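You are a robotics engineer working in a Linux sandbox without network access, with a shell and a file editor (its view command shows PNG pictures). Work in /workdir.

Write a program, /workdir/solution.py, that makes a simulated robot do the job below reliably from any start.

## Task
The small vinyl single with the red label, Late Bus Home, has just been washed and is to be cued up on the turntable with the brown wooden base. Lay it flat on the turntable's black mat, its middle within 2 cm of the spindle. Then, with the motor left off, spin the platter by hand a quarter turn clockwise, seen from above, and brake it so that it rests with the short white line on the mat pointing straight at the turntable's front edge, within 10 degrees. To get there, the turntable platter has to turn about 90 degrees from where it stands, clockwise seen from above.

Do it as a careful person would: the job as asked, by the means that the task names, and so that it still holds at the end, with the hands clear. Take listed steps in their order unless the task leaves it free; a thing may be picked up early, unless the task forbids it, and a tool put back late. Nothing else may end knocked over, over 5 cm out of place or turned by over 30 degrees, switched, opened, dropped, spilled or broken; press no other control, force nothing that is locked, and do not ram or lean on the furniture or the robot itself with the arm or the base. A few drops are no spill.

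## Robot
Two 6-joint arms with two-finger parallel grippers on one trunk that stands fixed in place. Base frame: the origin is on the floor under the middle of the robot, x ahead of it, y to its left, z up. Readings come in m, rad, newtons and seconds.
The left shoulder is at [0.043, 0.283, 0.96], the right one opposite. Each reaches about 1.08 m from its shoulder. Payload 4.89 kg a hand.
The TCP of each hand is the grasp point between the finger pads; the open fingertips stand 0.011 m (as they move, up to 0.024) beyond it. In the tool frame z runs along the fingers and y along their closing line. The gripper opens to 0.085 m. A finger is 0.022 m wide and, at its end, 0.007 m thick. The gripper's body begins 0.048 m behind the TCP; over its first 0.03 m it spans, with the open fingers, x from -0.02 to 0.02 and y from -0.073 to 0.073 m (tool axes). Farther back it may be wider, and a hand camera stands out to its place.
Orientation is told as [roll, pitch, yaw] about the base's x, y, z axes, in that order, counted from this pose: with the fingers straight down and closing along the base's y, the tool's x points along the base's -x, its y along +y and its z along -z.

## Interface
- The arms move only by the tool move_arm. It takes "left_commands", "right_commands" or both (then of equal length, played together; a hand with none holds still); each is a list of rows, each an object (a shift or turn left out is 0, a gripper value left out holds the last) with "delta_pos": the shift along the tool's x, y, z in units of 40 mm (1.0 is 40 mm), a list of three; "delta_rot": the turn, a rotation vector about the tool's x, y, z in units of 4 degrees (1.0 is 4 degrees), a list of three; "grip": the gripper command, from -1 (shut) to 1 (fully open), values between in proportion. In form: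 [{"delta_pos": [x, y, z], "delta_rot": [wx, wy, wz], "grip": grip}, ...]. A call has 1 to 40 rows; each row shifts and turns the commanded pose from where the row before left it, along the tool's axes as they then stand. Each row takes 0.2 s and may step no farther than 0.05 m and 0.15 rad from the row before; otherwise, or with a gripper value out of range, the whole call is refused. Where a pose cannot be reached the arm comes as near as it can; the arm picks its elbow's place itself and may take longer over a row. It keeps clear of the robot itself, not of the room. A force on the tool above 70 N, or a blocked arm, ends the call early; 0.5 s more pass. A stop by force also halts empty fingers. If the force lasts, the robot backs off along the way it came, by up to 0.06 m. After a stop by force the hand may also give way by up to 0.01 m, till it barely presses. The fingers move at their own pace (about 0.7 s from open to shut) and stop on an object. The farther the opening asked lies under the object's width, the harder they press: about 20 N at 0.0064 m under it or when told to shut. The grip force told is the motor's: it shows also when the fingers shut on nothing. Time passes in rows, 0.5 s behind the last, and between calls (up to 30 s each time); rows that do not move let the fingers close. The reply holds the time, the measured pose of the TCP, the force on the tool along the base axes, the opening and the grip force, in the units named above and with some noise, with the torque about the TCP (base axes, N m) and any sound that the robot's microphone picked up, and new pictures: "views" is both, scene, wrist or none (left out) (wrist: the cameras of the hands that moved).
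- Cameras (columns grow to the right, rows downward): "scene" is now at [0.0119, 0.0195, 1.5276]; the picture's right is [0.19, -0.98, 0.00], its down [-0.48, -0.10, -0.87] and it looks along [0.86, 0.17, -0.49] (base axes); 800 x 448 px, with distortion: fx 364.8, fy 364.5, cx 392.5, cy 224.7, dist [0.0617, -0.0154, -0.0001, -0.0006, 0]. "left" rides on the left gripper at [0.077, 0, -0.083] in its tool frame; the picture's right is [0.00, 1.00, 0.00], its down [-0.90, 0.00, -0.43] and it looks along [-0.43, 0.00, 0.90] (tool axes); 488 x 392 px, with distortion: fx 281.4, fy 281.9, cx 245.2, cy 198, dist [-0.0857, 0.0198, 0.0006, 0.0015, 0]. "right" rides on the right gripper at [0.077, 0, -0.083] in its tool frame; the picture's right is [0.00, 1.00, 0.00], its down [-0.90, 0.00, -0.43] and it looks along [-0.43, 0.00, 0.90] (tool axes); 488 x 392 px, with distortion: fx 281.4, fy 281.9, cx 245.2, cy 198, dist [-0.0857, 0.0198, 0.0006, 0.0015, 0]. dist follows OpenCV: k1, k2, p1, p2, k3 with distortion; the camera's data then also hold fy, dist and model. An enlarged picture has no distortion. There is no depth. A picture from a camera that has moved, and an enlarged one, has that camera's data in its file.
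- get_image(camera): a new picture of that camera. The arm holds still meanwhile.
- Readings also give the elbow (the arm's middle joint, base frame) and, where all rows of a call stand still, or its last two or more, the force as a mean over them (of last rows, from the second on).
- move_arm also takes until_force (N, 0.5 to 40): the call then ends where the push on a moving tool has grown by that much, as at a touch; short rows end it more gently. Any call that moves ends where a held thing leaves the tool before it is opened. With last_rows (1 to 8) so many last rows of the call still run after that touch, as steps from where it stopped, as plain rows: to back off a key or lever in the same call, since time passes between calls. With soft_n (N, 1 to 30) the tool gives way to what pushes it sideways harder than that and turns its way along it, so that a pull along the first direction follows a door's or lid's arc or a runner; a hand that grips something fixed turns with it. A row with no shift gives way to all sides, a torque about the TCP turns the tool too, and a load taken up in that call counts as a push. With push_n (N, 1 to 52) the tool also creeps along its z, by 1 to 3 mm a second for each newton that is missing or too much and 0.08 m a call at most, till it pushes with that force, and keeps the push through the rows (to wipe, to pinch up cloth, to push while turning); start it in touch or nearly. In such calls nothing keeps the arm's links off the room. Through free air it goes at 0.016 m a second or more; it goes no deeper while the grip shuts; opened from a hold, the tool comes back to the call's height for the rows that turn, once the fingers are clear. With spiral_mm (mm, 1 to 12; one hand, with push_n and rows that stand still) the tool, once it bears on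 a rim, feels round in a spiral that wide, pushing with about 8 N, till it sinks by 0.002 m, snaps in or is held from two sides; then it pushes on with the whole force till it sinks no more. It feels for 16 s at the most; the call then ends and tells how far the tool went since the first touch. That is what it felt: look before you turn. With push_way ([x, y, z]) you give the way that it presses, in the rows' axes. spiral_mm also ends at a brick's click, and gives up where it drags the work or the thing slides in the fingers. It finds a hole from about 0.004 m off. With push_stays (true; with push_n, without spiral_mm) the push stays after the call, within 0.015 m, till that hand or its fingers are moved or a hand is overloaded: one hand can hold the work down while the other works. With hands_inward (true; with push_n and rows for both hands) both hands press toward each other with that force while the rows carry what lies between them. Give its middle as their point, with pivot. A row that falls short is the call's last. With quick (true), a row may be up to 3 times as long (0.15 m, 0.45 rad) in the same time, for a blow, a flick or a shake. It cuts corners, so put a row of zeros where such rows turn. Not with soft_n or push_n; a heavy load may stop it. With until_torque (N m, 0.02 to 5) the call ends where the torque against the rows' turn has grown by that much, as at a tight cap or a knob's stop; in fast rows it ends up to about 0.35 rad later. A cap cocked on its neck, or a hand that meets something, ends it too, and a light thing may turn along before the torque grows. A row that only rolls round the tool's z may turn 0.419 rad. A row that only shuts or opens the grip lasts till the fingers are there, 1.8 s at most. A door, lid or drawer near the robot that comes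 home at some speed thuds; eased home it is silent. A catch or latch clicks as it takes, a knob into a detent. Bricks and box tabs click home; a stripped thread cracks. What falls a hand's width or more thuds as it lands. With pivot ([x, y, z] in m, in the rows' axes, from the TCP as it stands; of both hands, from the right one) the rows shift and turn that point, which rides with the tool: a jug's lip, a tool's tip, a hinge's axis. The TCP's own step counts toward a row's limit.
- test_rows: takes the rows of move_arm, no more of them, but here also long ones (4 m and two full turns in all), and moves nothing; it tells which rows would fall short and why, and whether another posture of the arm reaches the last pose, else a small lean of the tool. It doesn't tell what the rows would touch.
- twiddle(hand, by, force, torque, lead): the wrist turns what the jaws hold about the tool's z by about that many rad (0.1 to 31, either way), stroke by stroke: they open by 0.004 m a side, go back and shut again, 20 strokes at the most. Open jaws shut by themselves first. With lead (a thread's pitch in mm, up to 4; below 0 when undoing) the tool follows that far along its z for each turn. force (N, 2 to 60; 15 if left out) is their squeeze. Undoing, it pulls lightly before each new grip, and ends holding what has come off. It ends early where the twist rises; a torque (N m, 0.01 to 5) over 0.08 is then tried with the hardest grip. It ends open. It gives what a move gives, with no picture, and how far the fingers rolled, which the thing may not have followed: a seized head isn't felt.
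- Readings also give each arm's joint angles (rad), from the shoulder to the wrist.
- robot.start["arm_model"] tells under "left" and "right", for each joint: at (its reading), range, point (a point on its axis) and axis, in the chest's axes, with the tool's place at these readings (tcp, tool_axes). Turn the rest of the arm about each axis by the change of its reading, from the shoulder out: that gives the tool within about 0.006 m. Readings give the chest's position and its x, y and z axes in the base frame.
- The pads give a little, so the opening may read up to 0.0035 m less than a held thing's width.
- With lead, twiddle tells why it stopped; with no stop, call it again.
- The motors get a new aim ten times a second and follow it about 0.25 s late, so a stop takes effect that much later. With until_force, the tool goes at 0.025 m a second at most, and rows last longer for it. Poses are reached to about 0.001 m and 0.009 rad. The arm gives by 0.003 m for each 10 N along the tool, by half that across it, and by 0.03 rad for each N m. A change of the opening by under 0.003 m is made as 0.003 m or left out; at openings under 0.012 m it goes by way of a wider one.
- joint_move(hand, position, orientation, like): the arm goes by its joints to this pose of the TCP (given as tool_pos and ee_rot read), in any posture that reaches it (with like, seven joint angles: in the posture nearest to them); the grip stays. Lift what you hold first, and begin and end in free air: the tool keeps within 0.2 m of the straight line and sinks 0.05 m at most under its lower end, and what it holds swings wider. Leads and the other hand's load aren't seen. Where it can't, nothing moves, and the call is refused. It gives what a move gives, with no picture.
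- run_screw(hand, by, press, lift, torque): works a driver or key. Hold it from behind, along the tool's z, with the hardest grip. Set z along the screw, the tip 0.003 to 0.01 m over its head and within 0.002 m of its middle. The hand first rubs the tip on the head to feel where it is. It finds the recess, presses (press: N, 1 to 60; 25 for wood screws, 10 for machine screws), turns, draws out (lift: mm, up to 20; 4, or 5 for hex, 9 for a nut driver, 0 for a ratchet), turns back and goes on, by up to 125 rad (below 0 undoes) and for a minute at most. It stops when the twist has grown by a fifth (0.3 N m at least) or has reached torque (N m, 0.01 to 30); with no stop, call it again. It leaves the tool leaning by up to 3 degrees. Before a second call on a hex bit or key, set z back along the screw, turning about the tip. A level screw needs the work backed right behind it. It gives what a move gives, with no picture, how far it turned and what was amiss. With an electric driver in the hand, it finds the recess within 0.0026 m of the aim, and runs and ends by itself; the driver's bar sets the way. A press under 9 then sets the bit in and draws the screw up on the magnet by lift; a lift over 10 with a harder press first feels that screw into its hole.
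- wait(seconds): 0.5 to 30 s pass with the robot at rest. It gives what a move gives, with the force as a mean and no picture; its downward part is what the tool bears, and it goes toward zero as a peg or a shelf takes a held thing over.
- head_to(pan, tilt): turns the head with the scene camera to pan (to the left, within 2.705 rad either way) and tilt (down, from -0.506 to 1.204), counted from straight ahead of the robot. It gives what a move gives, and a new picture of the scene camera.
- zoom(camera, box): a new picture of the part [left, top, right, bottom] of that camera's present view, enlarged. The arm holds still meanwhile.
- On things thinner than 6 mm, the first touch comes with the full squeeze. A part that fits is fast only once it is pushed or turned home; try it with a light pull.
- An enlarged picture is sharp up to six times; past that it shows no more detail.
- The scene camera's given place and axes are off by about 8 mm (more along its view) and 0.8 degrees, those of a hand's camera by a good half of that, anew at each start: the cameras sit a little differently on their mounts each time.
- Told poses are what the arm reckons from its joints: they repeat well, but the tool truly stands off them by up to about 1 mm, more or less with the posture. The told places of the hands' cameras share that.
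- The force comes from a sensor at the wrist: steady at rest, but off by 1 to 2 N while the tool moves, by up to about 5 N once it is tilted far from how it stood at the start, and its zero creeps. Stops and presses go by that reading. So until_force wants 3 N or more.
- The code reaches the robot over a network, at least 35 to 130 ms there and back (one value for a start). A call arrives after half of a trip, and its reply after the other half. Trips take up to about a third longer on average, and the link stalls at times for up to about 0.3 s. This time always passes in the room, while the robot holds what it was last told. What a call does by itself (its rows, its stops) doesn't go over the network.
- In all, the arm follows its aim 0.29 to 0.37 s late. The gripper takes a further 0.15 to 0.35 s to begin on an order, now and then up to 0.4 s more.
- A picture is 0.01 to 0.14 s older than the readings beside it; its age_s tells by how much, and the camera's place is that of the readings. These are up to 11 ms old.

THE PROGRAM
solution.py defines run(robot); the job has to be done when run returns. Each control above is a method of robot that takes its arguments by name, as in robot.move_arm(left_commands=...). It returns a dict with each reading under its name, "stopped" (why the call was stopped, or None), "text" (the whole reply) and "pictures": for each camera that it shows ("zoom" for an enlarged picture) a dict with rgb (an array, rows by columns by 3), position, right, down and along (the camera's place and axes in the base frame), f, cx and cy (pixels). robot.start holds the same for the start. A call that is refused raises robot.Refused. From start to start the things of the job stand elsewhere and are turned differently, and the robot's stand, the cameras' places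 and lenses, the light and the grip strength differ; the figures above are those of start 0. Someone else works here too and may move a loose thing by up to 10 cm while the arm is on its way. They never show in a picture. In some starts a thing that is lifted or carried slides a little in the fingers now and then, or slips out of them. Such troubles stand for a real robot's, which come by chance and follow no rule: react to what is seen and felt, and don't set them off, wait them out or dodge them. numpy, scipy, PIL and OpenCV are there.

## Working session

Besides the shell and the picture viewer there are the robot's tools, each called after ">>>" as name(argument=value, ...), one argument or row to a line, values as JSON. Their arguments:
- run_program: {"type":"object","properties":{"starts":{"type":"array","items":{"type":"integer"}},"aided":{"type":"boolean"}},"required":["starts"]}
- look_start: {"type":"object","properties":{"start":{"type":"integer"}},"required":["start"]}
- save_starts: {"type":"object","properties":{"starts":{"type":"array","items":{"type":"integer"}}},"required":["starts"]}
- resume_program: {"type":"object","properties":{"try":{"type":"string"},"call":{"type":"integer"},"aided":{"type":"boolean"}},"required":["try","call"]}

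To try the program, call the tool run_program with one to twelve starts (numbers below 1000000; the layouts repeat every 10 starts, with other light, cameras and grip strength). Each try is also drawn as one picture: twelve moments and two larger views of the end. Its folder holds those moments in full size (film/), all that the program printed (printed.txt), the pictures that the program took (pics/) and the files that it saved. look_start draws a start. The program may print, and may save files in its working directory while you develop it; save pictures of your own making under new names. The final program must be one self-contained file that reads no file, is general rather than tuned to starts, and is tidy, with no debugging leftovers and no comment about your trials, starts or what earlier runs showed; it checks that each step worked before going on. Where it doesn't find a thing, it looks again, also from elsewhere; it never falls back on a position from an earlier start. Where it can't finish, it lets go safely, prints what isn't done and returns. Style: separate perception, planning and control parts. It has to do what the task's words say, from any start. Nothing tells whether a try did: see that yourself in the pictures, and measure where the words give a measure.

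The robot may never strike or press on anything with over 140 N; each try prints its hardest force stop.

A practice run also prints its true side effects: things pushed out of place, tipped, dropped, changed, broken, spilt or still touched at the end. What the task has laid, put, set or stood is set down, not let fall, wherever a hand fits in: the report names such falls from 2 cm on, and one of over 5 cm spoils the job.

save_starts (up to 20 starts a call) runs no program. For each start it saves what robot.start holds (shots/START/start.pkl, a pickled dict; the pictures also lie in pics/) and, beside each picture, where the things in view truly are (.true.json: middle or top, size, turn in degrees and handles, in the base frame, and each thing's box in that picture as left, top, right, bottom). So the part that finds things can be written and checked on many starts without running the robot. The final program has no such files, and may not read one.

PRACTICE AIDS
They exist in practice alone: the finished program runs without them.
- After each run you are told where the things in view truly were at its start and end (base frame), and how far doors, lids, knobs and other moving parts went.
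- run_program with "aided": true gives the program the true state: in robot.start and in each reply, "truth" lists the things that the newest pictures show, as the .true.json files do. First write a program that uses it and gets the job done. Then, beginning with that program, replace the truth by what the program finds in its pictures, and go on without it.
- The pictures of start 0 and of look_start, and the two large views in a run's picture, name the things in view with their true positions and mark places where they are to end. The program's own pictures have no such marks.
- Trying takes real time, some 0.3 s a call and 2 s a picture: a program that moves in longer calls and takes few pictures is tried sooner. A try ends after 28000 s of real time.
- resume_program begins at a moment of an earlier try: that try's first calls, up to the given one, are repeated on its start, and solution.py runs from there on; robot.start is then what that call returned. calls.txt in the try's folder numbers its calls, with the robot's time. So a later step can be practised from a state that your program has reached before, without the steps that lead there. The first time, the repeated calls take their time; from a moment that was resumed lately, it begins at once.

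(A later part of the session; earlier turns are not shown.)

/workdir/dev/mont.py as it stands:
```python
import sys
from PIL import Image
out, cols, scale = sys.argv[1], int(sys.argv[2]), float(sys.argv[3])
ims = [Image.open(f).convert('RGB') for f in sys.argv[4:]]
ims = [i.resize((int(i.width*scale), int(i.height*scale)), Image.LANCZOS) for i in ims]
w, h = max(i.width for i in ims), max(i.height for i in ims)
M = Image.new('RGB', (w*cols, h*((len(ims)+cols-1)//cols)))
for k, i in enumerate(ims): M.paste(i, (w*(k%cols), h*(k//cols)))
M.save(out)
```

>>> run_program(
  starts=[500,501,502,503,504,505,506,507,508,509],
)

```text
start 500: the program ran to its end; ended at 91 s after 57 calls; force stops 0; side effects: none; picture: runs/019_start500/film.png
truly, at the start (base frame, m): vinyl single middle [0.8, 0.22, 0.933], turned 180.0 degrees; turntable mat top [0.81, -0.18, 0.914], turned -90.0 degrees; turntable platter middle [0.81, -0.18, 0.906], turned to 0.0 degrees (shut 0.0, open 360.0); turntable speed switch middle [0.675, -0.32, 0.902], turned to -7.0 degrees (shut -7.0, open 7.0); washer vacuum switch middle [0.675, 0.25, 0.922], turned to -7.0 degrees (shut -7.0, open 7.0); washer motor switch middle [0.675, 0.31, 0.922], turned to -7.0 degrees (shut -7.0, open 7.0); fluid pump button middle [0.678, 0.19, 0.923], slid to -0.0 (shut 0.0, open 0.008); record level knob middle [0.698, -0.545, 0.967], turned to 135.0 degrees (shut 0.0, open 270.0); tone arm middle [0.84, -0.38, 0.948], turned to 9.0 degrees (shut 0.0, open 9.0); turntable motor switch middle [0.675, -0.04, 0.902], turned to -7.0 degrees (shut -7.0, open 7.0); duplicator rewind button middle [0.689, 0.41, 0.898], slid to -0.0 (shut 0.0, open 0.003); copy start button middle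 [0.689, 0.445, 0.898], slid to -0.0 (shut 0.0, open 0.003); washer platter middle [0.8, 0.22, 0.926], turned to 0.0 degrees (shut 0.0, open 360.0); velvet lip middle [0.768, 0.085, 0.937], slid to -0.0 (shut 0.0, open 0.003); reel tape machine right meter needle middle [0.755, -0.607, 0.962], turned to -0.0 degrees (shut 0.0, open 80.0); tone arm pivot middle [0.92, -0.38, 0.937], turned to 0.0 degrees (shut 0.0, open 48.0)
truly, at the end (base frame, m): vinyl single middle [0.809, -0.182, 0.915], turned 92.0 degrees; turntable mat top [0.81, -0.18, 0.914], turned -178.0 degrees; turntable platter middle [0.81, -0.18, 0.906], turned to 88.4 degrees (shut 0.0, open 360.0); record level knob middle [0.698, -0.545, 0.967], turned to 135.0 degrees (shut 0.0, open 270.0); copy start button middle [0.689, 0.445, 0.898], slid to -0.0 (shut 0.0, open 0.003); tape machine rewind button middle [0.7, -0.665, 0.962], slid to -0.0 (shut 0.0, open 0.003); duplicator rewind button middle [0.689, 0.41, 0.898], slid to -0.0 (shut 0.0, open 0.003); washer motor switch middle [0.675, 0.31, 0.922], turned to -7.0 degrees (shut -7.0, open 7.0); turntable speed switch middle [0.675, -0.32, 0.902], turned to -7.0 degrees (shut -7.0, open 7.0); duplicator power switch middle [0.687, 0.625, 0.9], turned to -7.0 degrees (shut -7.0, open 7.0); tape machine fast forward button middle [0.7, -0.711, 0.962], slid to -0.0 (shut 0.0, open 0.003); washer vacuum switch middle [0.675, 0.25, 0.922], turned to -7.0 degrees (shut -7.0, open 7.0); tape machine play button middle [0.7, -0.757, 0.962], slid to -0.0 (shut 0.0, open 0.003)
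truly, parts that move: turntable platter turns from 0 (shut) to 360 (open) degrees: 0 at the start, -0.2 to 88.7 on the way, 88.4 at the end; turntable speed switch turns from -7 (shut) to 7 (open) degrees: -7 at the start, -7 to -7 on the way, -7 at the end; washer vacuum switch turns from -7 (shut) to 7 (open) degrees: -7 at the start, -7 to -7 on the way, -7 at the end; washer motor switch turns from -7 (shut) to 7 (open) degrees: -7 at the start, -7 to -7 on the way, -7 at the end; fluid pump button slides from 0 (shut) to 8 (open) mm: -0 at the start, -0 to -0 on the way, -0 at the end; record level knob turns from 0 (shut) to 270 (open) degrees: 135 at the start, 135 to 135 on the way, 135 at the end; tone arm turns from 0 (shut) to 9 (open) degrees: 9 at the start, 9 to 9 on the way, 9 at the end; turntable motor switch turns from -7 (shut) to 7 (open) degrees: -7 at the start, -7 to -7 on the way, -7 at the end
Done: the single lies on the mat and the white line points at the front.

start 501: the program ran to its end; ended at 87 s after 56 calls; force stops 0; side effects: none; picture: runs/019_start501/film.png
truly, at the start (base frame, m): vinyl single middle [0.8, 0.17, 0.933], turned 180.0 degrees; turntable mat top [0.81, -0.23, 0.914], turned -90.0 degrees; turntable platter middle [0.81, -0.23, 0.906], turned to 0.0 degrees (shut 0.0, open 360.0); turntable speed switch middle [0.675, -0.37, 0.902], turned to -7.0 degrees (shut -7.0, open 7.0); turntable motor switch middle [0.675, -0.09, 0.902], turned to -7.0 degrees (shut -7.0, open 7.0); fluid pump button middle [0.678, 0.14, 0.923], slid to -0.0 (shut 0.0, open 0.008); washer vacuum switch middle [0.675, 0.2, 0.922], turned to -7.0 degrees (shut -7.0, open 7.0); record level knob middle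 [0.698, -0.595, 0.967], turned to 135.0 degrees (shut 0.0, open 270.0); tone arm middle [0.84, -0.43, 0.948], turned to 9.0 degrees (shut 0.0, open 9.0); washer motor switch middle [0.675, 0.26, 0.922], turned to -7.0 degrees (shut -7.0, open 7.0); reel tape machine left meter needle middle [0.755, -0.587, 0.962], turned to -0.0 degrees (shut 0.0, open 80.0); velvet lip middle [0.768, 0.035, 0.937], slid to -0.0 (shut 0.0, open 0.003); duplicator rewind button middle [0.689, 0.36, 0.898], slid to -0.0 (shut 0.0, open 0.003)
truly, at the end (base frame, m): vinyl single middle [0.809, -0.232, 0.915], turned 92.0 degrees; turntable mat top [0.81, -0.23, 0.914], turned -178.0 degrees; turntable platter middle [0.81, -0.23, 0.906], turned to 88.0 degrees (shut 0.0, open 360.0); record level knob middle [0.698, -0.595, 0.967], turned to 135.0 degrees (shut 0.0, open 270.0); turntable speed switch middle [0.675, -0.37, 0.902], turned to -7.0 degrees (shut -7.0, open 7.0); duplicator power switch middle [0.687, 0.575, 0.9], turned to -7.0 degrees (shut -7.0, open 7.0); copy start button middle [0.689, 0.395, 0.898], slid to -0.0 (shut 0.0, open 0.003); duplicator rewind button middle [0.689, 0.36, 0.898], slid to -0.0 (shut 0.0, open 0.003); tape machine rewind button middle [0.7, -0.715, 0.962], slid to -0.0 (shut 0.0, open 0.003); washer motor switch middle [0.675, 0.26, 0.922], turned to -7.0 degrees (shut -7.0, open 7.0); erase button middle [0.68, 0.69, 0.888], slid to -0.0 (shut 0.0, open 0.003); tape machine fast forward button middle [0.7, -0.761, 0.962], slid to -0.0 (shut 0.0, open 0.003)
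truly, parts that move: turntable platter turns from 0 (shut) to 360 (open) degrees: 0 at the start, 0 to 88.2 on the way, 88 at the end; turntable speed switch turns from -7 (shut) to 7 (open) degrees: -7 at the start, -7 to -7 on the way, -7 at the end; turntable motor switch turns from -7 (shut) to 7 (open) degrees: -7 at the start, -7 to -7 on the way, -7 at the end; fluid pump button slides from 0 (shut) to 8 (open) mm: -0 at the start, -0 to -0 on the way, -0 at the end; washer vacuum switch turns from -7 (shut) to 7 (open) degrees: -7 at the start, -7 to -7 on the way, -7 at the end; record level knob turns from 0 (shut) to 270 (open) degrees: 135 at the start, 135 to 135 on the way, 135 at the end; tone arm turns from 0 (shut) to 9 (open) degrees: 9 at the start, 9 to 9 on the way, 9 at the end; washer motor switch turns from -7 (shut) to 7 (open) degrees: -7 at the start, -7 to -7 on the way, -7 at the end
Done: the single lies on the mat and the white line points at the front.

start 502: the program ran to its end; ended at 88 s after 56 calls; force stops 0; side effects: none; picture: runs/019_start502/film.png
truly, at the start (base frame, m): vinyl single middle [0.8, 0.22, 0.933], turned -180.0 degrees; turntable mat top [0.81, -0.18, 0.914], turned -90.0 degrees; turntable platter middle [0.81, -0.18, 0.906], turned to 0.0 degrees (shut 0.0, open 360.0); turntable motor switch middle [0.675, -0.04, 0.902], turned to -7.0 degrees (shut -7.0, open 7.0); turntable speed switch middle [0.675, -0.32, 0.902], turned to -7.0 degrees (shut -7.0, open 7.0); washer vacuum switch middle [0.675, 0.25, 0.922], turned to -7.0 degrees (shut -7.0, open 7.0); fluid pump button middle [0.678, 0.19, 0.923], slid to -0.0 (shut 0.0, open 0.008); washer motor switch middle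 [0.675, 0.31, 0.922], turned to -7.0 degrees (shut -7.0, open 7.0); duplicator rewind button middle [0.689, 0.41, 0.898], slid to -0.0 (shut 0.0, open 0.003); velvet lip middle [0.768, 0.085, 0.937], slid to -0.0 (shut 0.0, open 0.003); washer platter middle [0.8, 0.22, 0.926], turned to 0.0 degrees (shut 0.0, open 360.0); copy start button middle [0.689, 0.445, 0.898], slid to -0.0 (shut 0.0, open 0.003); tone arm middle [0.84, -0.38, 0.948], turned to 9.0 degrees (shut 0.0, open 9.0); suction wand middle [0.819, 0.085, 0.947], turned to 0.0 degrees (shut 0.0, open 72.0); record washer middle [0.78, 0.19, 0.905], turned -90.0 degrees
truly, at the end (base frame, m): vinyl single middle [0.81, -0.182, 0.915], turned 90.0 degrees; turntable mat top [0.81, -0.18, 0.914], turned 179.0 degrees; turntable platter middle [0.81, -0.18, 0.906], turned to 90.7 degrees (shut 0.0, open 360.0); record level knob middle [0.698, -0.545, 0.967], turned to 135.0 degrees (shut 0.0, open 270.0); copy start button middle [0.689, 0.445, 0.898], slid to -0.0 (shut 0.0, open 0.003); tape machine rewind button middle [0.7, -0.665, 0.962], slid to -0.0 (shut 0.0, open 0.003); duplicator rewind button middle [0.689, 0.41, 0.898], slid to -0.0 (shut 0.0, open 0.003); washer motor switch middle [0.675, 0.31, 0.922], turned to -7.0 degrees (shut -7.0, open 7.0); turntable speed switch middle [0.675, -0.32, 0.902], turned to -7.0 degrees (shut -7.0, open 7.0); duplicator power switch middle [0.687, 0.625, 0.9], turned to -7.0 degrees (shut -7.0, open 7.0); tape machine fast forward button middle [0.7, -0.711, 0.962], slid to -0.0 (shut 0.0, open 0.003); washer vacuum switch middle [0.675, 0.25, 0.922], turned to -7.0 degrees (shut -7.0, open 7.0); tape machine play button middle [0.7, -0.757, 0.962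], slid to -0.0 (shut 0.0, open 0.003)
truly, parts that move: turntable platter turns from 0 (shut) to 360 (open) degrees: 0 at the start, -0.1 to 90.9 on the way, 90.7 at the end; turntable motor switch turns from -7 (shut) to 7 (open) degrees: -7 at the start, -7 to -7 on the way, -7 at the end; turntable speed switch turns from -7 (shut) to 7 (open) degrees: -7 at the start, -7 to -7 on the way, -7 at the end; washer vacuum switch turns from -7 (shut) to 7 (open) degrees: -7 at the start, -7 to -7 on the way, -7 at the end; fluid pump button slides from 0 (shut) to 8 (open) mm: -0 at the start, -0 to -0 on the way, -0 at the end; washer motor switch turns from -7 (shut) to 7 (open) degrees: -7 at the start, -7 to -7 on the way, -7 at the end; duplicator rewind button slides from 0 (shut) to 3 (open) mm: -0 at the start, -0 to -0 on the way, -0 at the end; velvet lip slides from 0 (shut) to 3 (open) mm: -0 at the start, -0 to -0 on the way, -0 at the end
Done: the single lies on the mat and the white line points at the front.

start 503: the program ran to its end; ended at 88 s after 56 calls; force stops 0; side effects: none; picture: runs/019_start503/film.png
truly, at the start (base frame, m): vinyl single middle [0.8, 0.22, 0.933], turned -180.0 degrees; turntable mat top [0.81, -0.18, 0.914], turned -90.0 degrees; turntable platter middle [0.81, -0.18, 0.906], turned to 0.0 degrees (shut 0.0, open 360.0); washer motor switch middle [0.675, 0.31, 0.922], turned to -7.0 degrees (shut -7.0, open 7.0); washer vacuum switch middle [0.675, 0.25, 0.922], turned to -7.0 degrees (shut -7.0, open 7.0); fluid pump button middle [0.678, 0.19, 0.923], slid to -0.0 (shut 0.0, open 0.008); duplicator rewind button middle [0.689, 0.41, 0.898], slid to -0.0 (shut 0.0, open 0.003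); copy start button middle [0.689, 0.445, 0.898], slid to -0.0 (shut 0.0, open 0.003); washer platter middle [0.8, 0.22, 0.926], turned to 0.0 degrees (shut 0.0, open 360.0); record washer middle [0.78, 0.19, 0.905], turned -90.0 degrees; suction wand middle [0.819, 0.085, 0.947], turned to 0.0 degrees (shut 0.0, open 72.0); cassette duplicator middle [0.75, 0.52, 0.858], turned -90.0 degrees; turntable motor switch middle [0.675, -0.04, 0.902], turned to -7.0 degrees (shut -7.0, open 7.0); turntable speed switch middle [0.675, -0.32, 0.902], turned to -7.0 degrees (shut -7.0, open 7.0); duplicator power switch middle [0.687, 0.625, 0.9], turned to -7.0 degrees (shut -7.0, open 7.0)
truly, at the end (base frame, m): vinyl single middle [0.811, -0.182, 0.915], turned 89.0 degrees; turntable mat top [0.81, -0.18, 0.914], turned 180.0 degrees; turntable platter middle [0.81, -0.18, 0.906], turned to 90.4 degrees (shut 0.0, open 360.0); record level knob middle [0.698, -0.545, 0.967], turned to 135.0 degrees (shut 0.0, open 270.0); copy start button middle [0.689, 0.445, 0.898], slid to -0.0 (shut 0.0, open 0.003); duplicator rewind button middle [0.689, 0.41, 0.898], slid to -0.0 (shut 0.0, open 0.003); tape machine rewind button middle [0.7, -0.665, 0.962], slid to -0.0 (shut 0.0, open 0.003); washer motor switch middle [0.675, 0.31, 0.922], turned to -7.0 degrees (shut -7.0, open 7.0); turntable speed switch middle [0.675, -0.32, 0.902], turned to -7.0 degrees (shut -7.0, open 7.0); duplicator power switch middle [0.687, 0.625, 0.9], turned to -7.0 degrees (shut -7.0, open 7.0); tape machine fast forward button middle [0.7, -0.711, 0.962], slid to -0.0 (shut 0.0, open 0.003); washer vacuum switch middle [0.675, 0.25, 0.922], turned to -7.0 degrees (shut -7.0, open 7.0);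 tape machine play button middle [0.7, -0.757, 0.962], slid to -0.0 (shut 0.0, open 0.003)
truly, parts that move: turntable platter turns from 0 (shut) to 360 (open) degrees: 0 at the start, 0 to 90.4 on the way, 90.4 at the end; washer motor switch turns from -7 (shut) to 7 (open) degrees: -7 at the start, -7 to -7 on the way, -7 at the end; washer vacuum switch turns from -7 (shut) to 7 (open) degrees: -7 at the start, -7 to -7 on the way, -7 at the end; fluid pump button slides from 0 (shut) to 8 (open) mm: -0 at the start, -0 to -0 on the way, -0 at the end; duplicator rewind button slides from 0 (shut) to 3 (open) mm: -0 at the start, -0 to -0 on the way, -0 at the end; copy start button slides from 0 (shut) to 3 (open) mm: -0 at the start, -0 to -0 on the way, -0 at the end; washer platter turns from 0 (shut) to 360 (open) degrees: 0 at the start, 0 to 0.1 on the way, 0.1 at the end; suction wand turns from 0 (shut) to 72 (open) degrees: 0 at the start, 0 to 0 on the way, 0 at the end
Done: the single lies on the mat and the white line points at the front.

start 504: the program ran to its end; ended at 88 s after 56 calls; force stops 0; side effects: none; picture: runs/019_start504/film.png
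truly, at the start (base frame, m): vinyl single middle [0.8, 0.22, 0.933], turned 180.0 degrees; turntable mat top [0.81, -0.18, 0.914], turned -90.0 degrees; turntable platter middle [0.81, -0.18, 0.906], turned to 0.0 degrees (shut 0.0, open 360.0); fluid pump button middle [0.678, 0.19, 0.923], slid to -0.0 (shut 0.0, open 0.008); washer vacuum switch middle [0.675, 0.25, 0.922], turned to -7.0 degrees (shut -7.0, open 7.0); washer motor switch middle [0.675, 0.31, 0.922], turned to -7.0 degrees (shut -7.0, open 7.0); turntable speed switch middle [0.675, -0.32, 0.902], turned to -7.0 degrees (shut -7.0, open 7.0); velvet lip middle [0.768, 0.085, 0.937], slid to -0.0 (shut 0.0, open 0.003); washer platter middle [0.8, 0.22, 0.926], turned to 0.0 degrees (shut 0.0, open 360.0); turntable motor switch middle [0.675, -0.04, 0.902], turned to -7.0 degrees (shut -7.0, open 7.0); suction wand middle [0.819, 0.085, 0.947], turned to 0.0 degrees (shut 0.0, open 72.0); record washer middle [0.78, 0.19, 0.905], turned -90.0 degrees; duplicator rewind button middle [0.689, 0.41, 0.898], slid to -0.0 (shut 0.0, open 0.003); copy start button middle [0.689, 0.445, 0.898], slid to -0.0 (shut 0.0, open 0.003); record level knob middle [0.698, -0.545, 0.967], turned to 135.0 degrees (shut 0.0, open 270.0); tone arm middle [0.84, -0.38, 0.948], turned to 9.0 degrees (shut 0.0, open 9.0)
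truly, at the end (base frame, m): vinyl single middle [0.811, -0.181, 0.915], turned 91.0 degrees; turntable mat top [0.81, -0.18, 0.914], turned -180.0 degrees; turntable platter middle [0.81, -0.18, 0.906], turned to 89.5 degrees (shut 0.0, open 360.0); record level knob middle [0.698, -0.545, 0.967], turned to 135.0 degrees (shut 0.0, open 270.0); copy start button middle [0.689, 0.445, 0.898], slid to -0.0 (shut 0.0, open 0.003); tape machine rewind button middle [0.7, -0.665, 0.962], slid to -0.0 (shut 0.0, open 0.003); duplicator rewind button middle [0.689, 0.41, 0.898], slid to -0.0 (shut 0.0, open 0.003); washer motor switch middle [0.675, 0.31, 0.922], turned to -7.0 degrees (shut -7.0, open 7.0); turntable speed switch middle [0.675, -0.32, 0.902], turned to -7.0 degrees (shut -7.0, open 7.0); duplicator power switch middle [0.687, 0.625, 0.9], turned to -7.0 degrees (shut -7.0, open 7.0); tape machine fast forward button middle [0.7, -0.711, 0.962], slid to -0.0 (shut 0.0, open 0.003); washer vacuum switch middle [0.675, 0.25, 0.922], turned to -7.0 degrees (shut -7.0, open 7.0); tape machine play button middle [0.7, -0.757, 0.962], slid to -0.0 (shut 0.0, open 0.003)
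truly, parts that move: turntable platter turns from 0 (shut) to 360 (open) degrees: 0 at the start, 0 to 89.8 on the way, 89.5 at the end; fluid pump button slides from 0 (shut) to 8 (open) mm: -0 at the start, -0 to -0 on the way, -0 at the end; washer vacuum switch turns from -7 (shut) to 7 (open) degrees: -7 at the start, -7 to -7 on the way, -7 at the end; washer motor switch turns from -7 (shut) to 7 (open) degrees: -7 at the start, -7 to -7 on the way, -7 at the end; turntable speed switch turns from -7 (shut) to 7 (open) degrees: -7 at the start, -7 to -7 on the way, -7 at the end; velvet lip slides from 0 (shut) to 3 (open) mm: -0 at the start, -0 to -0 on the way, -0 at the end; washer platter turns from 0 (shut) to 360 (open) degrees: 0 at the start, 0 to 0 on the way, 0 at the end; turntable motor switch turns from -7 (shut) to 7 (open) degrees: -7 at the start, -7 to -7 on the way, -7 at the end
Done: the single lies on the mat and the white line points at the front.

start 505: the program ran to its end; ended at 86 s after 56 calls; force stops 0; side effects: none; picture: runs/019_start505/film.png
truly, at the start (base frame, m): vinyl single middle [0.8, 0.22, 0.933], turned 180.0 degrees; turntable mat top [0.81, -0.18, 0.914], turned -90.0 degrees; turntable platter middle [0.81, -0.18, 0.906], turned to 0.0 degrees (shut 0.0, open 360.0); turntable speed switch middle [0.675, -0.32, 0.902], turned to -7.0 degrees (shut -7.0, open 7.0); washer vacuum switch middle [0.675, 0.25, 0.922], turned to -7.0 degrees (shut -7.0, open 7.0); washer motor switch middle [0.675, 0.31, 0.922], turned to -7.0 degrees (shut -7.0, open 7.0); fluid pump button middle [0.678, 0.19, 0.923], slid to -0.0 (shut 0.0, open 0.008); turntable motor switch middle [0.675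, -0.04, 0.902], turned to -7.0 degrees (shut -7.0, open 7.0); duplicator rewind button middle [0.689, 0.41, 0.898], slid to -0.0 (shut 0.0, open 0.003); copy start button middle [0.689, 0.445, 0.898], slid to -0.0 (shut 0.0, open 0.003); washer platter middle [0.8, 0.22, 0.926], turned to 0.0 degrees (shut 0.0, open 360.0); velvet lip middle [0.768, 0.085, 0.937], slid to -0.0 (shut 0.0, open 0.003); tone arm middle [0.84, -0.38, 0.948], turned to 9.0 degrees (shut 0.0, open 9.0); record level knob middle [0.698, -0.545, 0.967], turned to 135.0 degrees (shut 0.0, open 270.0)
truly, at the end (base frame, m): vinyl single middle [0.81, -0.182, 0.915], turned 91.0 degrees; turntable mat top [0.81, -0.18, 0.914], turned -179.0 degrees; turntable platter middle [0.81, -0.18, 0.906], turned to 89.1 degrees (shut 0.0, open 360.0); record level knob middle [0.698, -0.545, 0.967], turned to 135.0 degrees (shut 0.0, open 270.0); copy start button middle [0.689, 0.445, 0.898], slid to -0.0 (shut 0.0, open 0.003); tape machine rewind button middle [0.7, -0.665, 0.962], slid to -0.0 (shut 0.0, open 0.003); duplicator rewind button middle [0.689, 0.41, 0.898], slid to -0.0 (shut 0.0, open 0.003); washer motor switch middle [0.675, 0.31, 0.922], turned to -7.0 degrees (shut -7.0, open 7.0); turntable speed switch middle [0.675, -0.32, 0.902], turned to -7.0 degrees (shut -7.0, open 7.0); duplicator power switch middle [0.687, 0.625, 0.9], turned to -7.0 degrees (shut -7.0, open 7.0); tape machine fast forward button middle [0.7, -0.711, 0.962], slid to -0.0 (shut 0.0, open 0.003); washer vacuum switch middle [0.675, 0.25, 0.922], turned to -7.0 degrees (shut -7.0, open 7.0); tape machine play button middle [0.7, -0.757, 0.962], slid to -0.0 (shut 0.0, open 0.003)
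truly, parts that move: turntable platter turns from 0 (shut) to 360 (open) degrees: 0 at the start, 0 to 89.4 on the way, 89.1 at the end; turntable speed switch turns from -7 (shut) to 7 (open) degrees: -7 at the start, -7 to -7 on the way, -7 at the end; washer vacuum switch turns from -7 (shut) to 7 (open) degrees: -7 at the start, -7 to -7 on the way, -7 at the end; washer motor switch turns from -7 (shut) to 7 (open) degrees: -7 at the start, -7 to -7 on the way, -7 at the end; fluid pump button slides from 0 (shut) to 8 (open) mm: -0 at the start, -0 to -0 on the way, -0 at the end; turntable motor switch turns from -7 (shut) to 7 (open) degrees: -7 at the start, -7 to -7 on the way, -7 at the end; duplicator rewind button slides from 0 (shut) to 3 (open) mm: -0 at the start, -0 to -0 on the way, -0 at the end; copy start button slides from 0 (shut) to 3 (open) mm: -0 at the start, -0 to -0 on the way, -0 at the end
Done: the single lies on the mat and the white line points at the front.

start 506: the program ran to its end; ended at 91 s after 56 calls; force stops 0; side effects: none; picture: runs/019_start506/film.png
truly, at the start (base frame, m): vinyl single middle [0.8, 0.22, 0.933], turned 180.0 degrees; turntable mat top [0.81, -0.18, 0.914], turned -90.0 degrees; turntable platter middle [0.81, -0.18, 0.906], turned to 0.0 degrees (shut 0.0, open 360.0); washer vacuum switch middle [0.675, 0.25, 0.922], turned to -7.0 degrees (shut -7.0, open 7.0); washer motor switch middle [0.675, 0.31, 0.922], turned to -7.0 degrees (shut -7.0, open 7.0); fluid pump button middle [0.678, 0.19, 0.923], slid to -0.0 (shut 0.0, open 0.008); turntable speed switch middle [0.675, -0.32, 0.902], turned to -7.0 degrees (shut -7.0, open 7.0); duplicator rewind button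 middle [0.689, 0.41, 0.898], slid to -0.0 (shut 0.0, open 0.003); copy start button middle [0.689, 0.445, 0.898], slid to -0.0 (shut 0.0, open 0.003); turntable motor switch middle [0.675, -0.04, 0.902], turned to -7.0 degrees (shut -7.0, open 7.0); washer platter middle [0.8, 0.22, 0.926], turned to 0.0 degrees (shut 0.0, open 360.0); velvet lip middle [0.768, 0.085, 0.937], slid to -0.0 (shut 0.0, open 0.003); record washer middle [0.78, 0.19, 0.905], turned -90.0 degrees; record level knob middle [0.698, -0.545, 0.967], turned to 135.0 degrees (shut 0.0, open 270.0); suction wand middle [0.819, 0.085, 0.947], turned to 0.0 degrees (shut 0.0, open 72.0); tone arm middle [0.84, -0.38, 0.948], turned to 9.0 degrees (shut 0.0, open 9.0)
truly, at the end (base frame, m): vinyl single middle [0.811, -0.181, 0.915], turned 91.0 degrees; turntable mat top [0.81, -0.18, 0.914], turned -179.0 degrees; turntable platter middle [0.81, -0.18, 0.906], turned to 88.9 degrees (shut 0.0, open 360.0); record level knob middle [0.698, -0.545, 0.967], turned to 135.0 degrees (shut 0.0, open 270.0); copy start button middle [0.689, 0.445, 0.898], slid to -0.0 (shut 0.0, open 0.003); tape machine rewind button middle [0.7, -0.665, 0.962], slid to -0.0 (shut 0.0, open 0.003); duplicator rewind button middle [0.689, 0.41, 0.898], slid to -0.0 (shut 0.0, open 0.003); washer motor switch middle [0.675, 0.31, 0.922], turned to -7.0 degrees (shut -7.0, open 7.0); turntable speed switch middle [0.675, -0.32, 0.902], turned to -7.0 degrees (shut -7.0, open 7.0); duplicator power switch middle [0.687, 0.625, 0.9], turned to -7.0 degrees (shut -7.0, open 7.0); tape machine fast forward button middle [0.7, -0.711, 0.962], slid to -0.0 (shut 0.0, open 0.003); washer vacuum switch middle [0.675, 0.25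, 0.922], turned to -7.0 degrees (shut -7.0, open 7.0); tape machine play button middle [0.7, -0.757, 0.962], slid to -0.0 (shut 0.0, open 0.003)
truly, parts that move: turntable platter turns from 0 (shut) to 360 (open) degrees: 0 at the start, -0.1 to 88.9 on the way, 88.9 at the end; washer vacuum switch turns from -7 (shut) to 7 (open) degrees: -7 at the start, -7 to -7 on the way, -7 at the end; washer motor switch turns from -7 (shut) to 7 (open) degrees: -7 at the start, -7 to -7 on the way, -7 at the end; fluid pump button slides from 0 (shut) to 8 (open) mm: -0 at the start, -0 to -0 on the way, -0 at the end; turntable speed switch turns from -7 (shut) to 7 (open) degrees: -7 at the start, -7 to -7 on the way, -7 at the end; duplicator rewind button slides from 0 (shut) to 3 (open) mm: -0 at the start, -0 to -0 on the way, -0 at the end; copy start button slides from 0 (shut) to 3 (open) mm: -0 at the start, -0 to -0 on the way, -0 at the end; turntable motor switch turns from -7 (shut) to 7 (open) degrees: -7 at the start, -7 to -7 on the way, -7 at the end
Done: the single lies on the mat and the white line points at the front.

start 507: the program ran to its end; ended at 92 s after 56 calls; force stops 0; side effects: none; picture: runs/019_start507/film.png
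truly, at the start (base frame, m): vinyl single middle [0.8, 0.17, 0.933], turned -180.0 degrees; turntable mat top [0.81, -0.23, 0.914], turned -90.0 degrees; turntable platter middle [0.81, -0.23, 0.906], turned to 0.0 degrees (shut 0.0, open 360.0); washer vacuum switch middle [0.675, 0.2, 0.922], turned to -7.0 degrees (shut -7.0, open 7.0); fluid pump button middle [0.678, 0.14, 0.923], slid to -0.0 (shut 0.0, open 0.008); washer motor switch middle [0.675, 0.26, 0.922], turned to -7.0 degrees (shut -7.0, open 7.0); turntable motor switch middle [0.675, -0.09, 0.902], turned to -7.0 degrees (shut -7.0, open 7.0); duplicator rewind button middle [0.689, 0.36, 0.898], slid to -0.0 (shut 0.0, open 0.003); velvet lip middle [0.768, 0.035, 0.937], slid to -0.0 (shut 0.0, open 0.003); turntable speed switch middle [0.675, -0.37, 0.902], turned to -7.0 degrees (shut -7.0, open 7.0)
truly, at the end (base frame, m): vinyl single middle [0.808, -0.231, 0.915], turned 92.0 degrees; turntable mat top [0.81, -0.23, 0.914], turned -178.0 degrees; turntable platter middle [0.81, -0.23, 0.906], turned to 88.5 degrees (shut 0.0, open 360.0); record level knob middle [0.698, -0.595, 0.967], turned to 135.0 degrees (shut 0.0, open 270.0); turntable speed switch middle [0.675, -0.37, 0.902], turned to -7.0 degrees (shut -7.0, open 7.0); copy start button middle [0.689, 0.395, 0.898], slid to -0.0 (shut 0.0, open 0.003); duplicator power switch middle [0.687, 0.575, 0.9], turned to -7.0 degrees (shut -7.0, open 7.0); duplicator rewind button middle [0.689, 0.36, 0.898], slid to -0.0 (shut 0.0, open 0.003); tape machine rewind button middle [0.7, -0.715, 0.962], slid to -0.0 (shut 0.0, open 0.003); washer motor switch middle [0.675, 0.26, 0.922], turned to -7.0 degrees (shut -7.0, open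 7.0); erase button middle [0.68, 0.69, 0.888], slid to -0.0 (shut 0.0, open 0.003); tape machine fast forward button middle [0.7, -0.761, 0.962], slid to -0.0 (shut 0.0, open 0.003)
truly, parts that move: turntable platter turns from 0 (shut) to 360 (open) degrees: 0 at the start, -0.1 to 88.9 on the way, 88.5 at the end; washer vacuum switch turns from -7 (shut) to 7 (open) degrees: -7 at the start, -7 to -7 on the way, -7 at the end; fluid pump button slides from 0 (shut) to 8 (open) mm: -0 at the start, -0 to -0 on the way, -0 at the end; washer motor switch turns from -7 (shut) to 7 (open) degrees: -7 at the start, -7 to -7 on the way, -7 at the end; turntable motor switch turns from -7 (shut) to 7 (open) degrees: -7 at the start, -7 to -7 on the way, -7 at the end; duplicator rewind button slides from 0 (shut) to 3 (open) mm: -0 at the start, -0 to -0 on the way, -0 at the end; velvet lip slides from 0 (shut) to 3 (open) mm: -0 at the start, -0 to -0 on the way, -0 at the end; turntable speed switch turns from -7 (shut) to 7 (open) degrees: -7 at the start, -7 to -7 on the way, -7 at the end
Done: the single lies on the mat and the white line points at the front.

start 508: the program ran to its end; ended at 89 s after 56 calls; force stops 0; side effects: none; picture: runs/019_start508/film.png
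truly, at the start (base frame, m): vinyl single middle [0.85, 0.17, 0.933], turned 180.0 degrees; turntable mat top [0.86, -0.23, 0.914], turned -90.0 degrees; turntable platter middle [0.86, -0.23, 0.906], turned to 0.0 degrees (shut 0.0, open 360.0); washer vacuum switch middle [0.725, 0.2, 0.922], turned to -7.0 degrees (shut -7.0, open 7.0); washer motor switch middle [0.725, 0.26, 0.922], turned to -7.0 degrees (shut -7.0, open 7.0); turntable motor switch middle [0.725, -0.09, 0.902], turned to -7.0 degrees (shut -7.0, open 7.0); turntable speed switch middle [0.725, -0.37, 0.902], turned to -7.0 degrees (shut -7.0, open 7.0); fluid pump button middle [0.728, 0.14, 0.923], slid to -0.0 (shut 0.0, open 0.008); duplicator rewind button middle [0.739, 0.36, 0.898], slid to -0.0 (shut 0.0, open 0.003); copy start button middle [0.739, 0.395, 0.898], slid to -0.0 (shut 0.0, open 0.003); washer platter middle [0.85, 0.17, 0.926], turned to 0.0 degrees (shut 0.0, open 360.0); velvet lip middle [0.818, 0.035, 0.937], slid to -0.0 (shut 0.0, open 0.003)
truly, at the end (base frame, m): vinyl single middle [0.861, -0.232, 0.915], turned 92.0 degrees; turntable mat top [0.86, -0.23, 0.914], turned -178.0 degrees; turntable platter middle [0.86, -0.23, 0.906], turned to 88.1 degrees (shut 0.0, open 360.0); record level knob middle [0.748, -0.595, 0.967], turned to 135.0 degrees (shut 0.0, open 270.0); turntable speed switch middle [0.725, -0.37, 0.902], turned to -7.0 degrees (shut -7.0, open 7.0); duplicator power switch middle [0.737, 0.575, 0.9], turned to -7.0 degrees (shut -7.0, open 7.0); copy start button middle [0.739, 0.395, 0.898], slid to -0.0 (shut 0.0, open 0.003); duplicator rewind button middle [0.739, 0.36, 0.898], slid to -0.0 (shut 0.0, open 0.003); tape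 machine rewind button middle [0.75, -0.715, 0.962], slid to -0.0 (shut 0.0, open 0.003); washer motor switch middle [0.725, 0.26, 0.922], turned to -7.0 degrees (shut -7.0, open 7.0)
truly, parts that move: turntable platter turns from 0 (shut) to 360 (open) degrees: 0 at the start, -0.1 to 88.1 on the way, 88.1 at the end; washer vacuum switch turns from -7 (shut) to 7 (open) degrees: -7 at the start, -7 to -7 on the way, -7 at the end; washer motor switch turns from -7 (shut) to 7 (open) degrees: -7 at the start, -7 to -7 on the way, -7 at the end; turntable motor switch turns from -7 (shut) to 7 (open) degrees: -7 at the start, -7 to -7 on the way, -7 at the end; turntable speed switch turns from -7 (shut) to 7 (open) degrees: -7 at the start, -7 to -7 on the way, -7 at the end; fluid pump button slides from 0 (shut) to 8 (open) mm: -0 at the start, -0 to -0 on the way, -0 at the end; duplicator rewind button slides from 0 (shut) to 3 (open) mm: -0 at the start, -0 to -0 on the way, -0 at the end; copy start button slides from 0 (shut) to 3 (open) mm: -0 at the start, -0 to -0 on the way, -0 at the end
Done: the single lies on the mat and the white line points at the front.

start 509: the program ran to its end; ended at 88 s after 56 calls; force stops 0; side effects: none; picture: runs/019_start509/film.png
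truly, at the start (base frame, m): vinyl single middle [0.85, 0.17, 0.933], turned 180.0 degrees; turntable mat top [0.86, -0.23, 0.914], turned -90.0 degrees; turntable platter middle [0.86, -0.23, 0.906], turned to 0.0 degrees (shut 0.0, open 360.0); turntable speed switch middle [0.725, -0.37, 0.902], turned to -7.0 degrees (shut -7.0, open 7.0); washer vacuum switch middle [0.725, 0.2, 0.922], turned to -7.0 degrees (shut -7.0, open 7.0); washer motor switch middle [0.725, 0.26, 0.922], turned to -7.0 degrees (shut -7.0, open 7.0); record level knob middle [0.748, -0.595, 0.967], turned to 135.0 degrees (shut 0.0, open 270.0); fluid pump button middle [0.728, 0.14, 0.923], slid to -0.0 (shut 0.0, open 0.008); tone arm middle [0.89, -0.43, 0.948], turned to 9.0 degrees (shut 0.0, open 9.0); reel tape machine left meter needle middle [0.805, -0.587, 0.962], turned to -0.0 degrees (shut 0.0, open 80.0); turntable motor switch middle [0.725, -0.09, 0.902], turned to -7.0 degrees (shut -7.0, open 7.0); duplicator rewind button middle [0.739, 0.36, 0.898], slid to -0.0 (shut 0.0, open 0.003); copy start button middle [0.739, 0.395, 0.898], slid to -0.0 (shut 0.0, open 0.003); reel tape machine right meter needle middle [0.805, -0.657, 0.962], turned to -0.0 degrees (shut 0.0, open 80.0); tone arm pivot middle [0.97, -0.43, 0.937], turned to 0.0 degrees (shut 0.0, open 48.0); washer platter middle [0.85, 0.17, 0.926], turned to 0.0 degrees (shut 0.0, open 360.0)
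truly, at the end (base frame, m): vinyl single middle [0.861, -0.232, 0.915], turned 91.0 degrees; turntable mat top [0.86, -0.23, 0.914], turned -179.0 degrees; turntable platter middle [0.86, -0.23, 0.906], turned to 89.1 degrees (shut 0.0, open 360.0); record level knob middle [0.748, -0.595, 0.967], turned to 135.0 degrees (shut 0.0, open 270.0); turntable speed switch middle [0.725, -0.37, 0.902], turned to -7.0 degrees (shut -7.0, open 7.0); duplicator power switch middle [0.737, 0.575, 0.9], turned to -7.0 degrees (shut -7.0, open 7.0); copy start button middle [0.739, 0.395, 0.898], slid to -0.0 (shut 0.0, open 0.003); duplicator rewind button middle [0.739, 0.36, 0.898], slid to -0.0 (shut 0.0, open 0.003); washer motor switch middle [0.725, 0.26, 0.922], turned to -7.0 degrees (shut -7.0, open 7.0); tape machine rewind button middle [0.75, -0.715, 0.962], slid to -0.0 (shut 0.0, open 0.003)
truly, parts that move: turntable platter turns from 0 (shut) to 360 (open) degrees: 0 at the start, 0 to 89.1 on the way, 89.1 at the end; turntable speed switch turns from -7 (shut) to 7 (open) degrees: -7 at the start, -7 to -7 on the way, -7 at the end; washer vacuum switch turns from -7 (shut) to 7 (open) degrees: -7 at the start, -7 to -7 on the way, -7 at the end; washer motor switch turns from -7 (shut) to 7 (open) degrees: -7 at the start, -7 to -7 on the way, -7 at the end; record level knob turns from 0 (shut) to 270 (open) degrees: 135 at the start, 135 to 135 on the way, 135 at the end; fluid pump button slides from 0 (shut) to 8 (open) mm: -0 at the start, -0 to -0 on the way, -0 at the end; tone arm turns from 0 (shut) to 9 (open) degrees: 9 at the start, 9 to 9 on the way, 9 at the end; reel tape machine left meter needle turns from 0 (shut) to 80 (open) degrees: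 -0 at the start, -0 to -0 on the way, -0 at the end
Done: the single lies on the mat and the white line points at the front.
```

```bash
cd /workdir; F=""; for s in 500 501 502 503 504 505 506 507 508 509; do F="$F runs/019_start$s/pics/$(ls runs/019_start$s/pics | grep zoom.png | tail -1)"; done; python3 dev/mont.py /tmp/ends.png 4 0.45 $F; cmp solution.py dev/v3_solution.py && echo same; grep -n "#" solution.py | grep -v "====" | cut -c1-130 | head -60
```

```text
same
18:# Sizes of the things.
28:# Sizes of the gripper.
30:TIP = 0.024                 # nearly shut fingertips stand this far beyond the TCP
36:# Geometry
127:# Perception
196:    scale: np.ndarray       # pixels that each point moves per m of radius
197:    sunk: np.ndarray        # how far each point lies under the circle's plane
425:# Planning
430:GRIP_DEPTH = 0.034          # how far the rim goes in between the pads
432:CARRY_HEIGHT = 0.120        # of the single's middle over the mat
433:STROKE_RADIUS = 0.112       # on the bare mat, outside the single
435:# The shapes of the two machines and what flanks them, as upright blocks: middle x and y,
436:# half-length, half-width, rounding, top.  x runs to the back and y to the left, counted
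437:# from the middle of the machine's platter top.
439:    (-0.020, -0.030, 0.140, 0.150, 0.000, -0.015),      # deck
440:    (0.000, 0.000, 0.000, 0.000, 0.043, 0.000),         # platter
441:    (0.000, 0.000, 0.000, 0.000, 0.012, 0.013),         # cone
442:    (-0.125, 0.028, 0.015, 0.073, 0.003, 0.003),        # switches
443:    (0.000, -0.135, 0.070, 0.010, 0.000, 0.022),        # wand
444:    (0.040, -0.135, 0.000, 0.000, 0.014, 0.045),        # wand's post
445:    (0.080, 0.093, 0.020, 0.023, 0.000, 0.060),         # bottle
446:    (-0.050, 0.430, 0.100, 0.265, 0.000, -0.027),       # machines to the left
449:    (-0.005, -0.039, 0.165, 0.206, 0.000, -PLATTER_HEIGHT),     # deck
450:    (0.000, 0.000, 0.000, 0.000, PLATTER_RADIUS, 0.000),        # platter
451:    (0.000, 0.000, 0.000, 0.000, 0.012, 0.013),         # spindle
452:    (-0.135, 0.140, 0.000, 0.000, 0.016, -0.002),       # motor switch
453:    (-0.135, -0.140, 0.000, 0.000, 0.016, -0.002),      # speed switch
454:    (0.025, -0.200, 0.105, 0.020, 0.000, 0.060),        # tone arm
455:    (0.000, -0.550, 0.200, 0.250, 0.000, 0.090),        # machine to the right
456:    (0.000, 0.000, 3.000, 3.000, 0.000, -0.094),        # bench top
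457:    (1.230, 0.000, 1.000, 3.000, 0.000, 2.000),         # shelves
581:    approach: list          # down to over a spot just outside the rim
582:    dive: list              # the lower fingertip sinks below the rim
583:    scoop: list             # it slides in under the rim
584:    level: list             # it raises the rim until the single lies along the pads
585:    depth: float            # how far the rim then is in between the pads
741:# Control
897:        self.first_sight = None     # the label's outline while the single is on the washer
898:        self.hold = None            # the held single's middle in the tool frame
900:    # ---- Looking ---------------------------------------------------------------------
1019:    # ---- Laying the single -----------------------------------------------------------
1046:        with suppress(Setback):     # the arm may hide the mat from the head
1130:    # ---- Turning the platter ---------------------------------------------------------
1154:    # ---- The whole -------------------------------------------------------------------
```

View /tmp/ends.png

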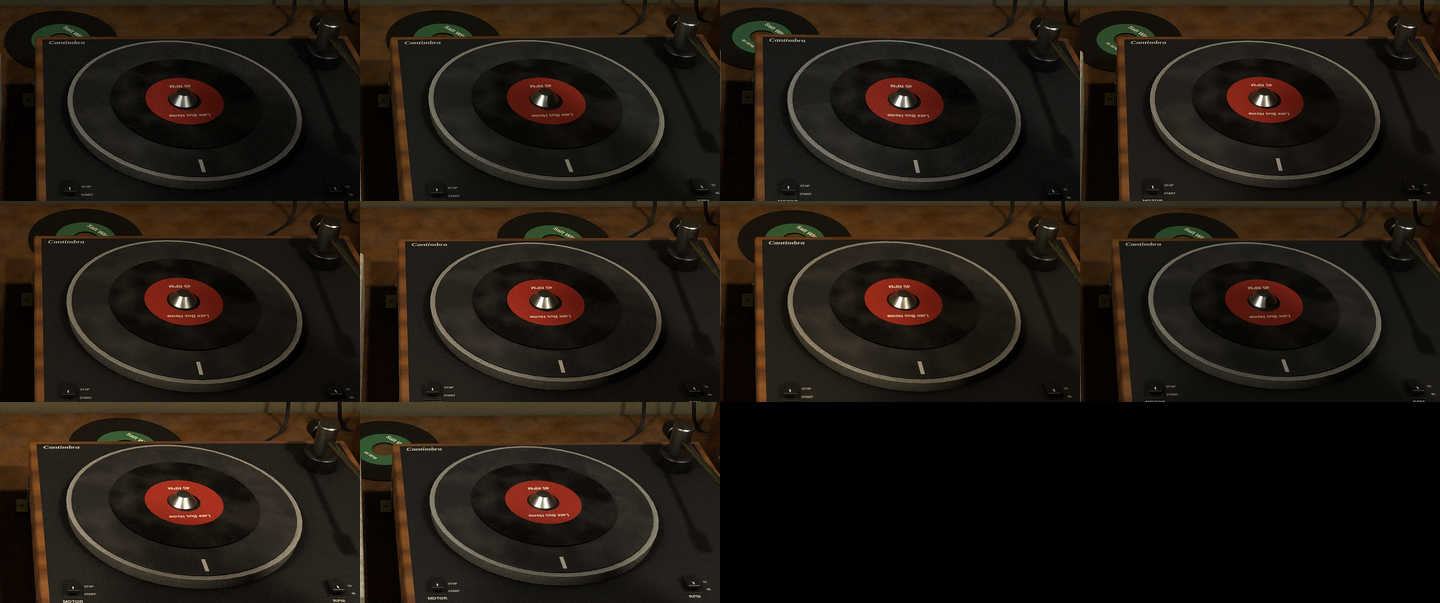

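View /workdir/runs/019_start508/film.png

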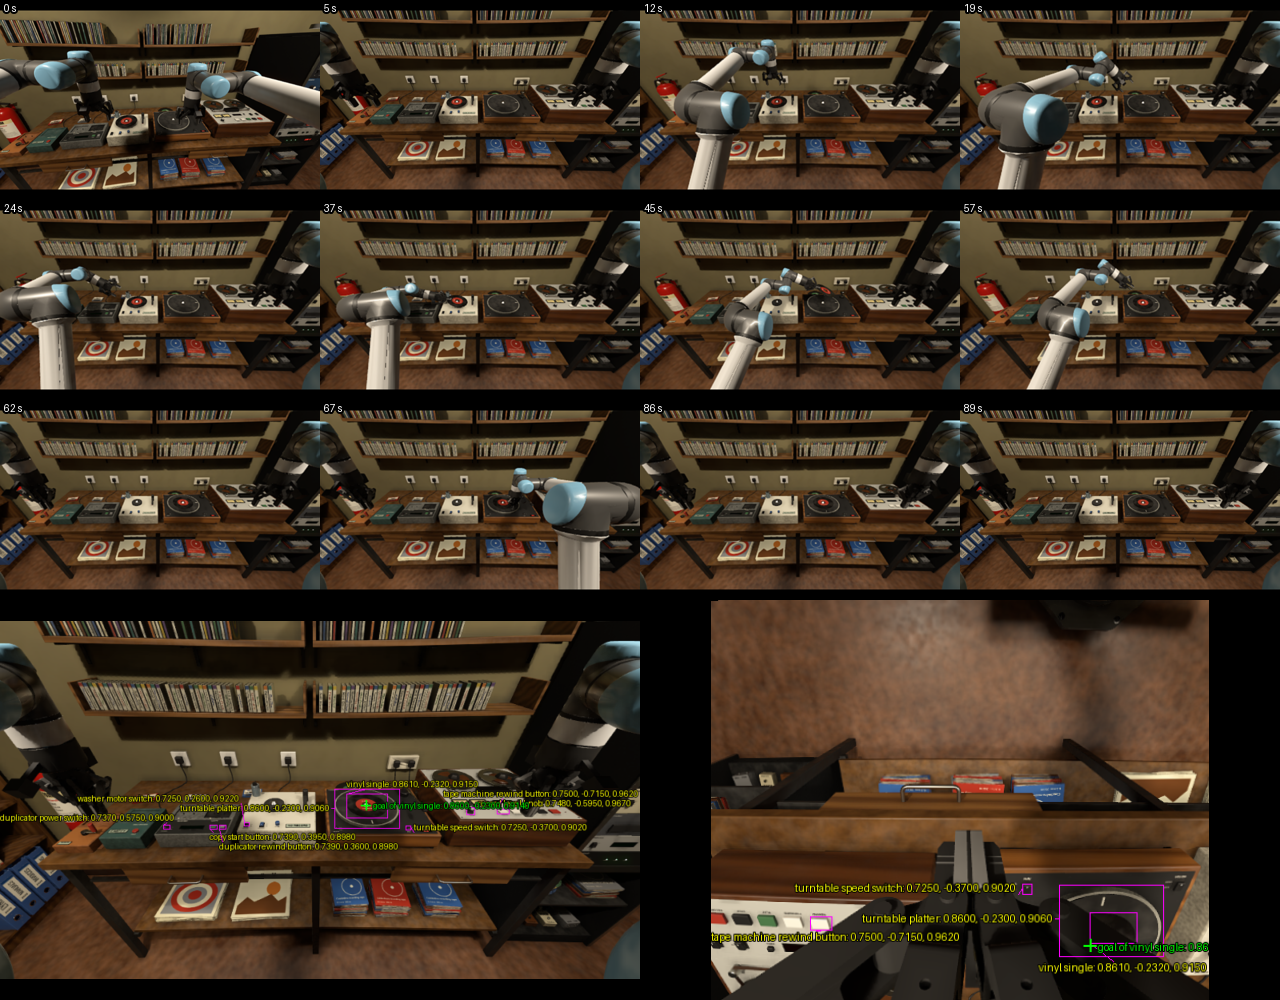

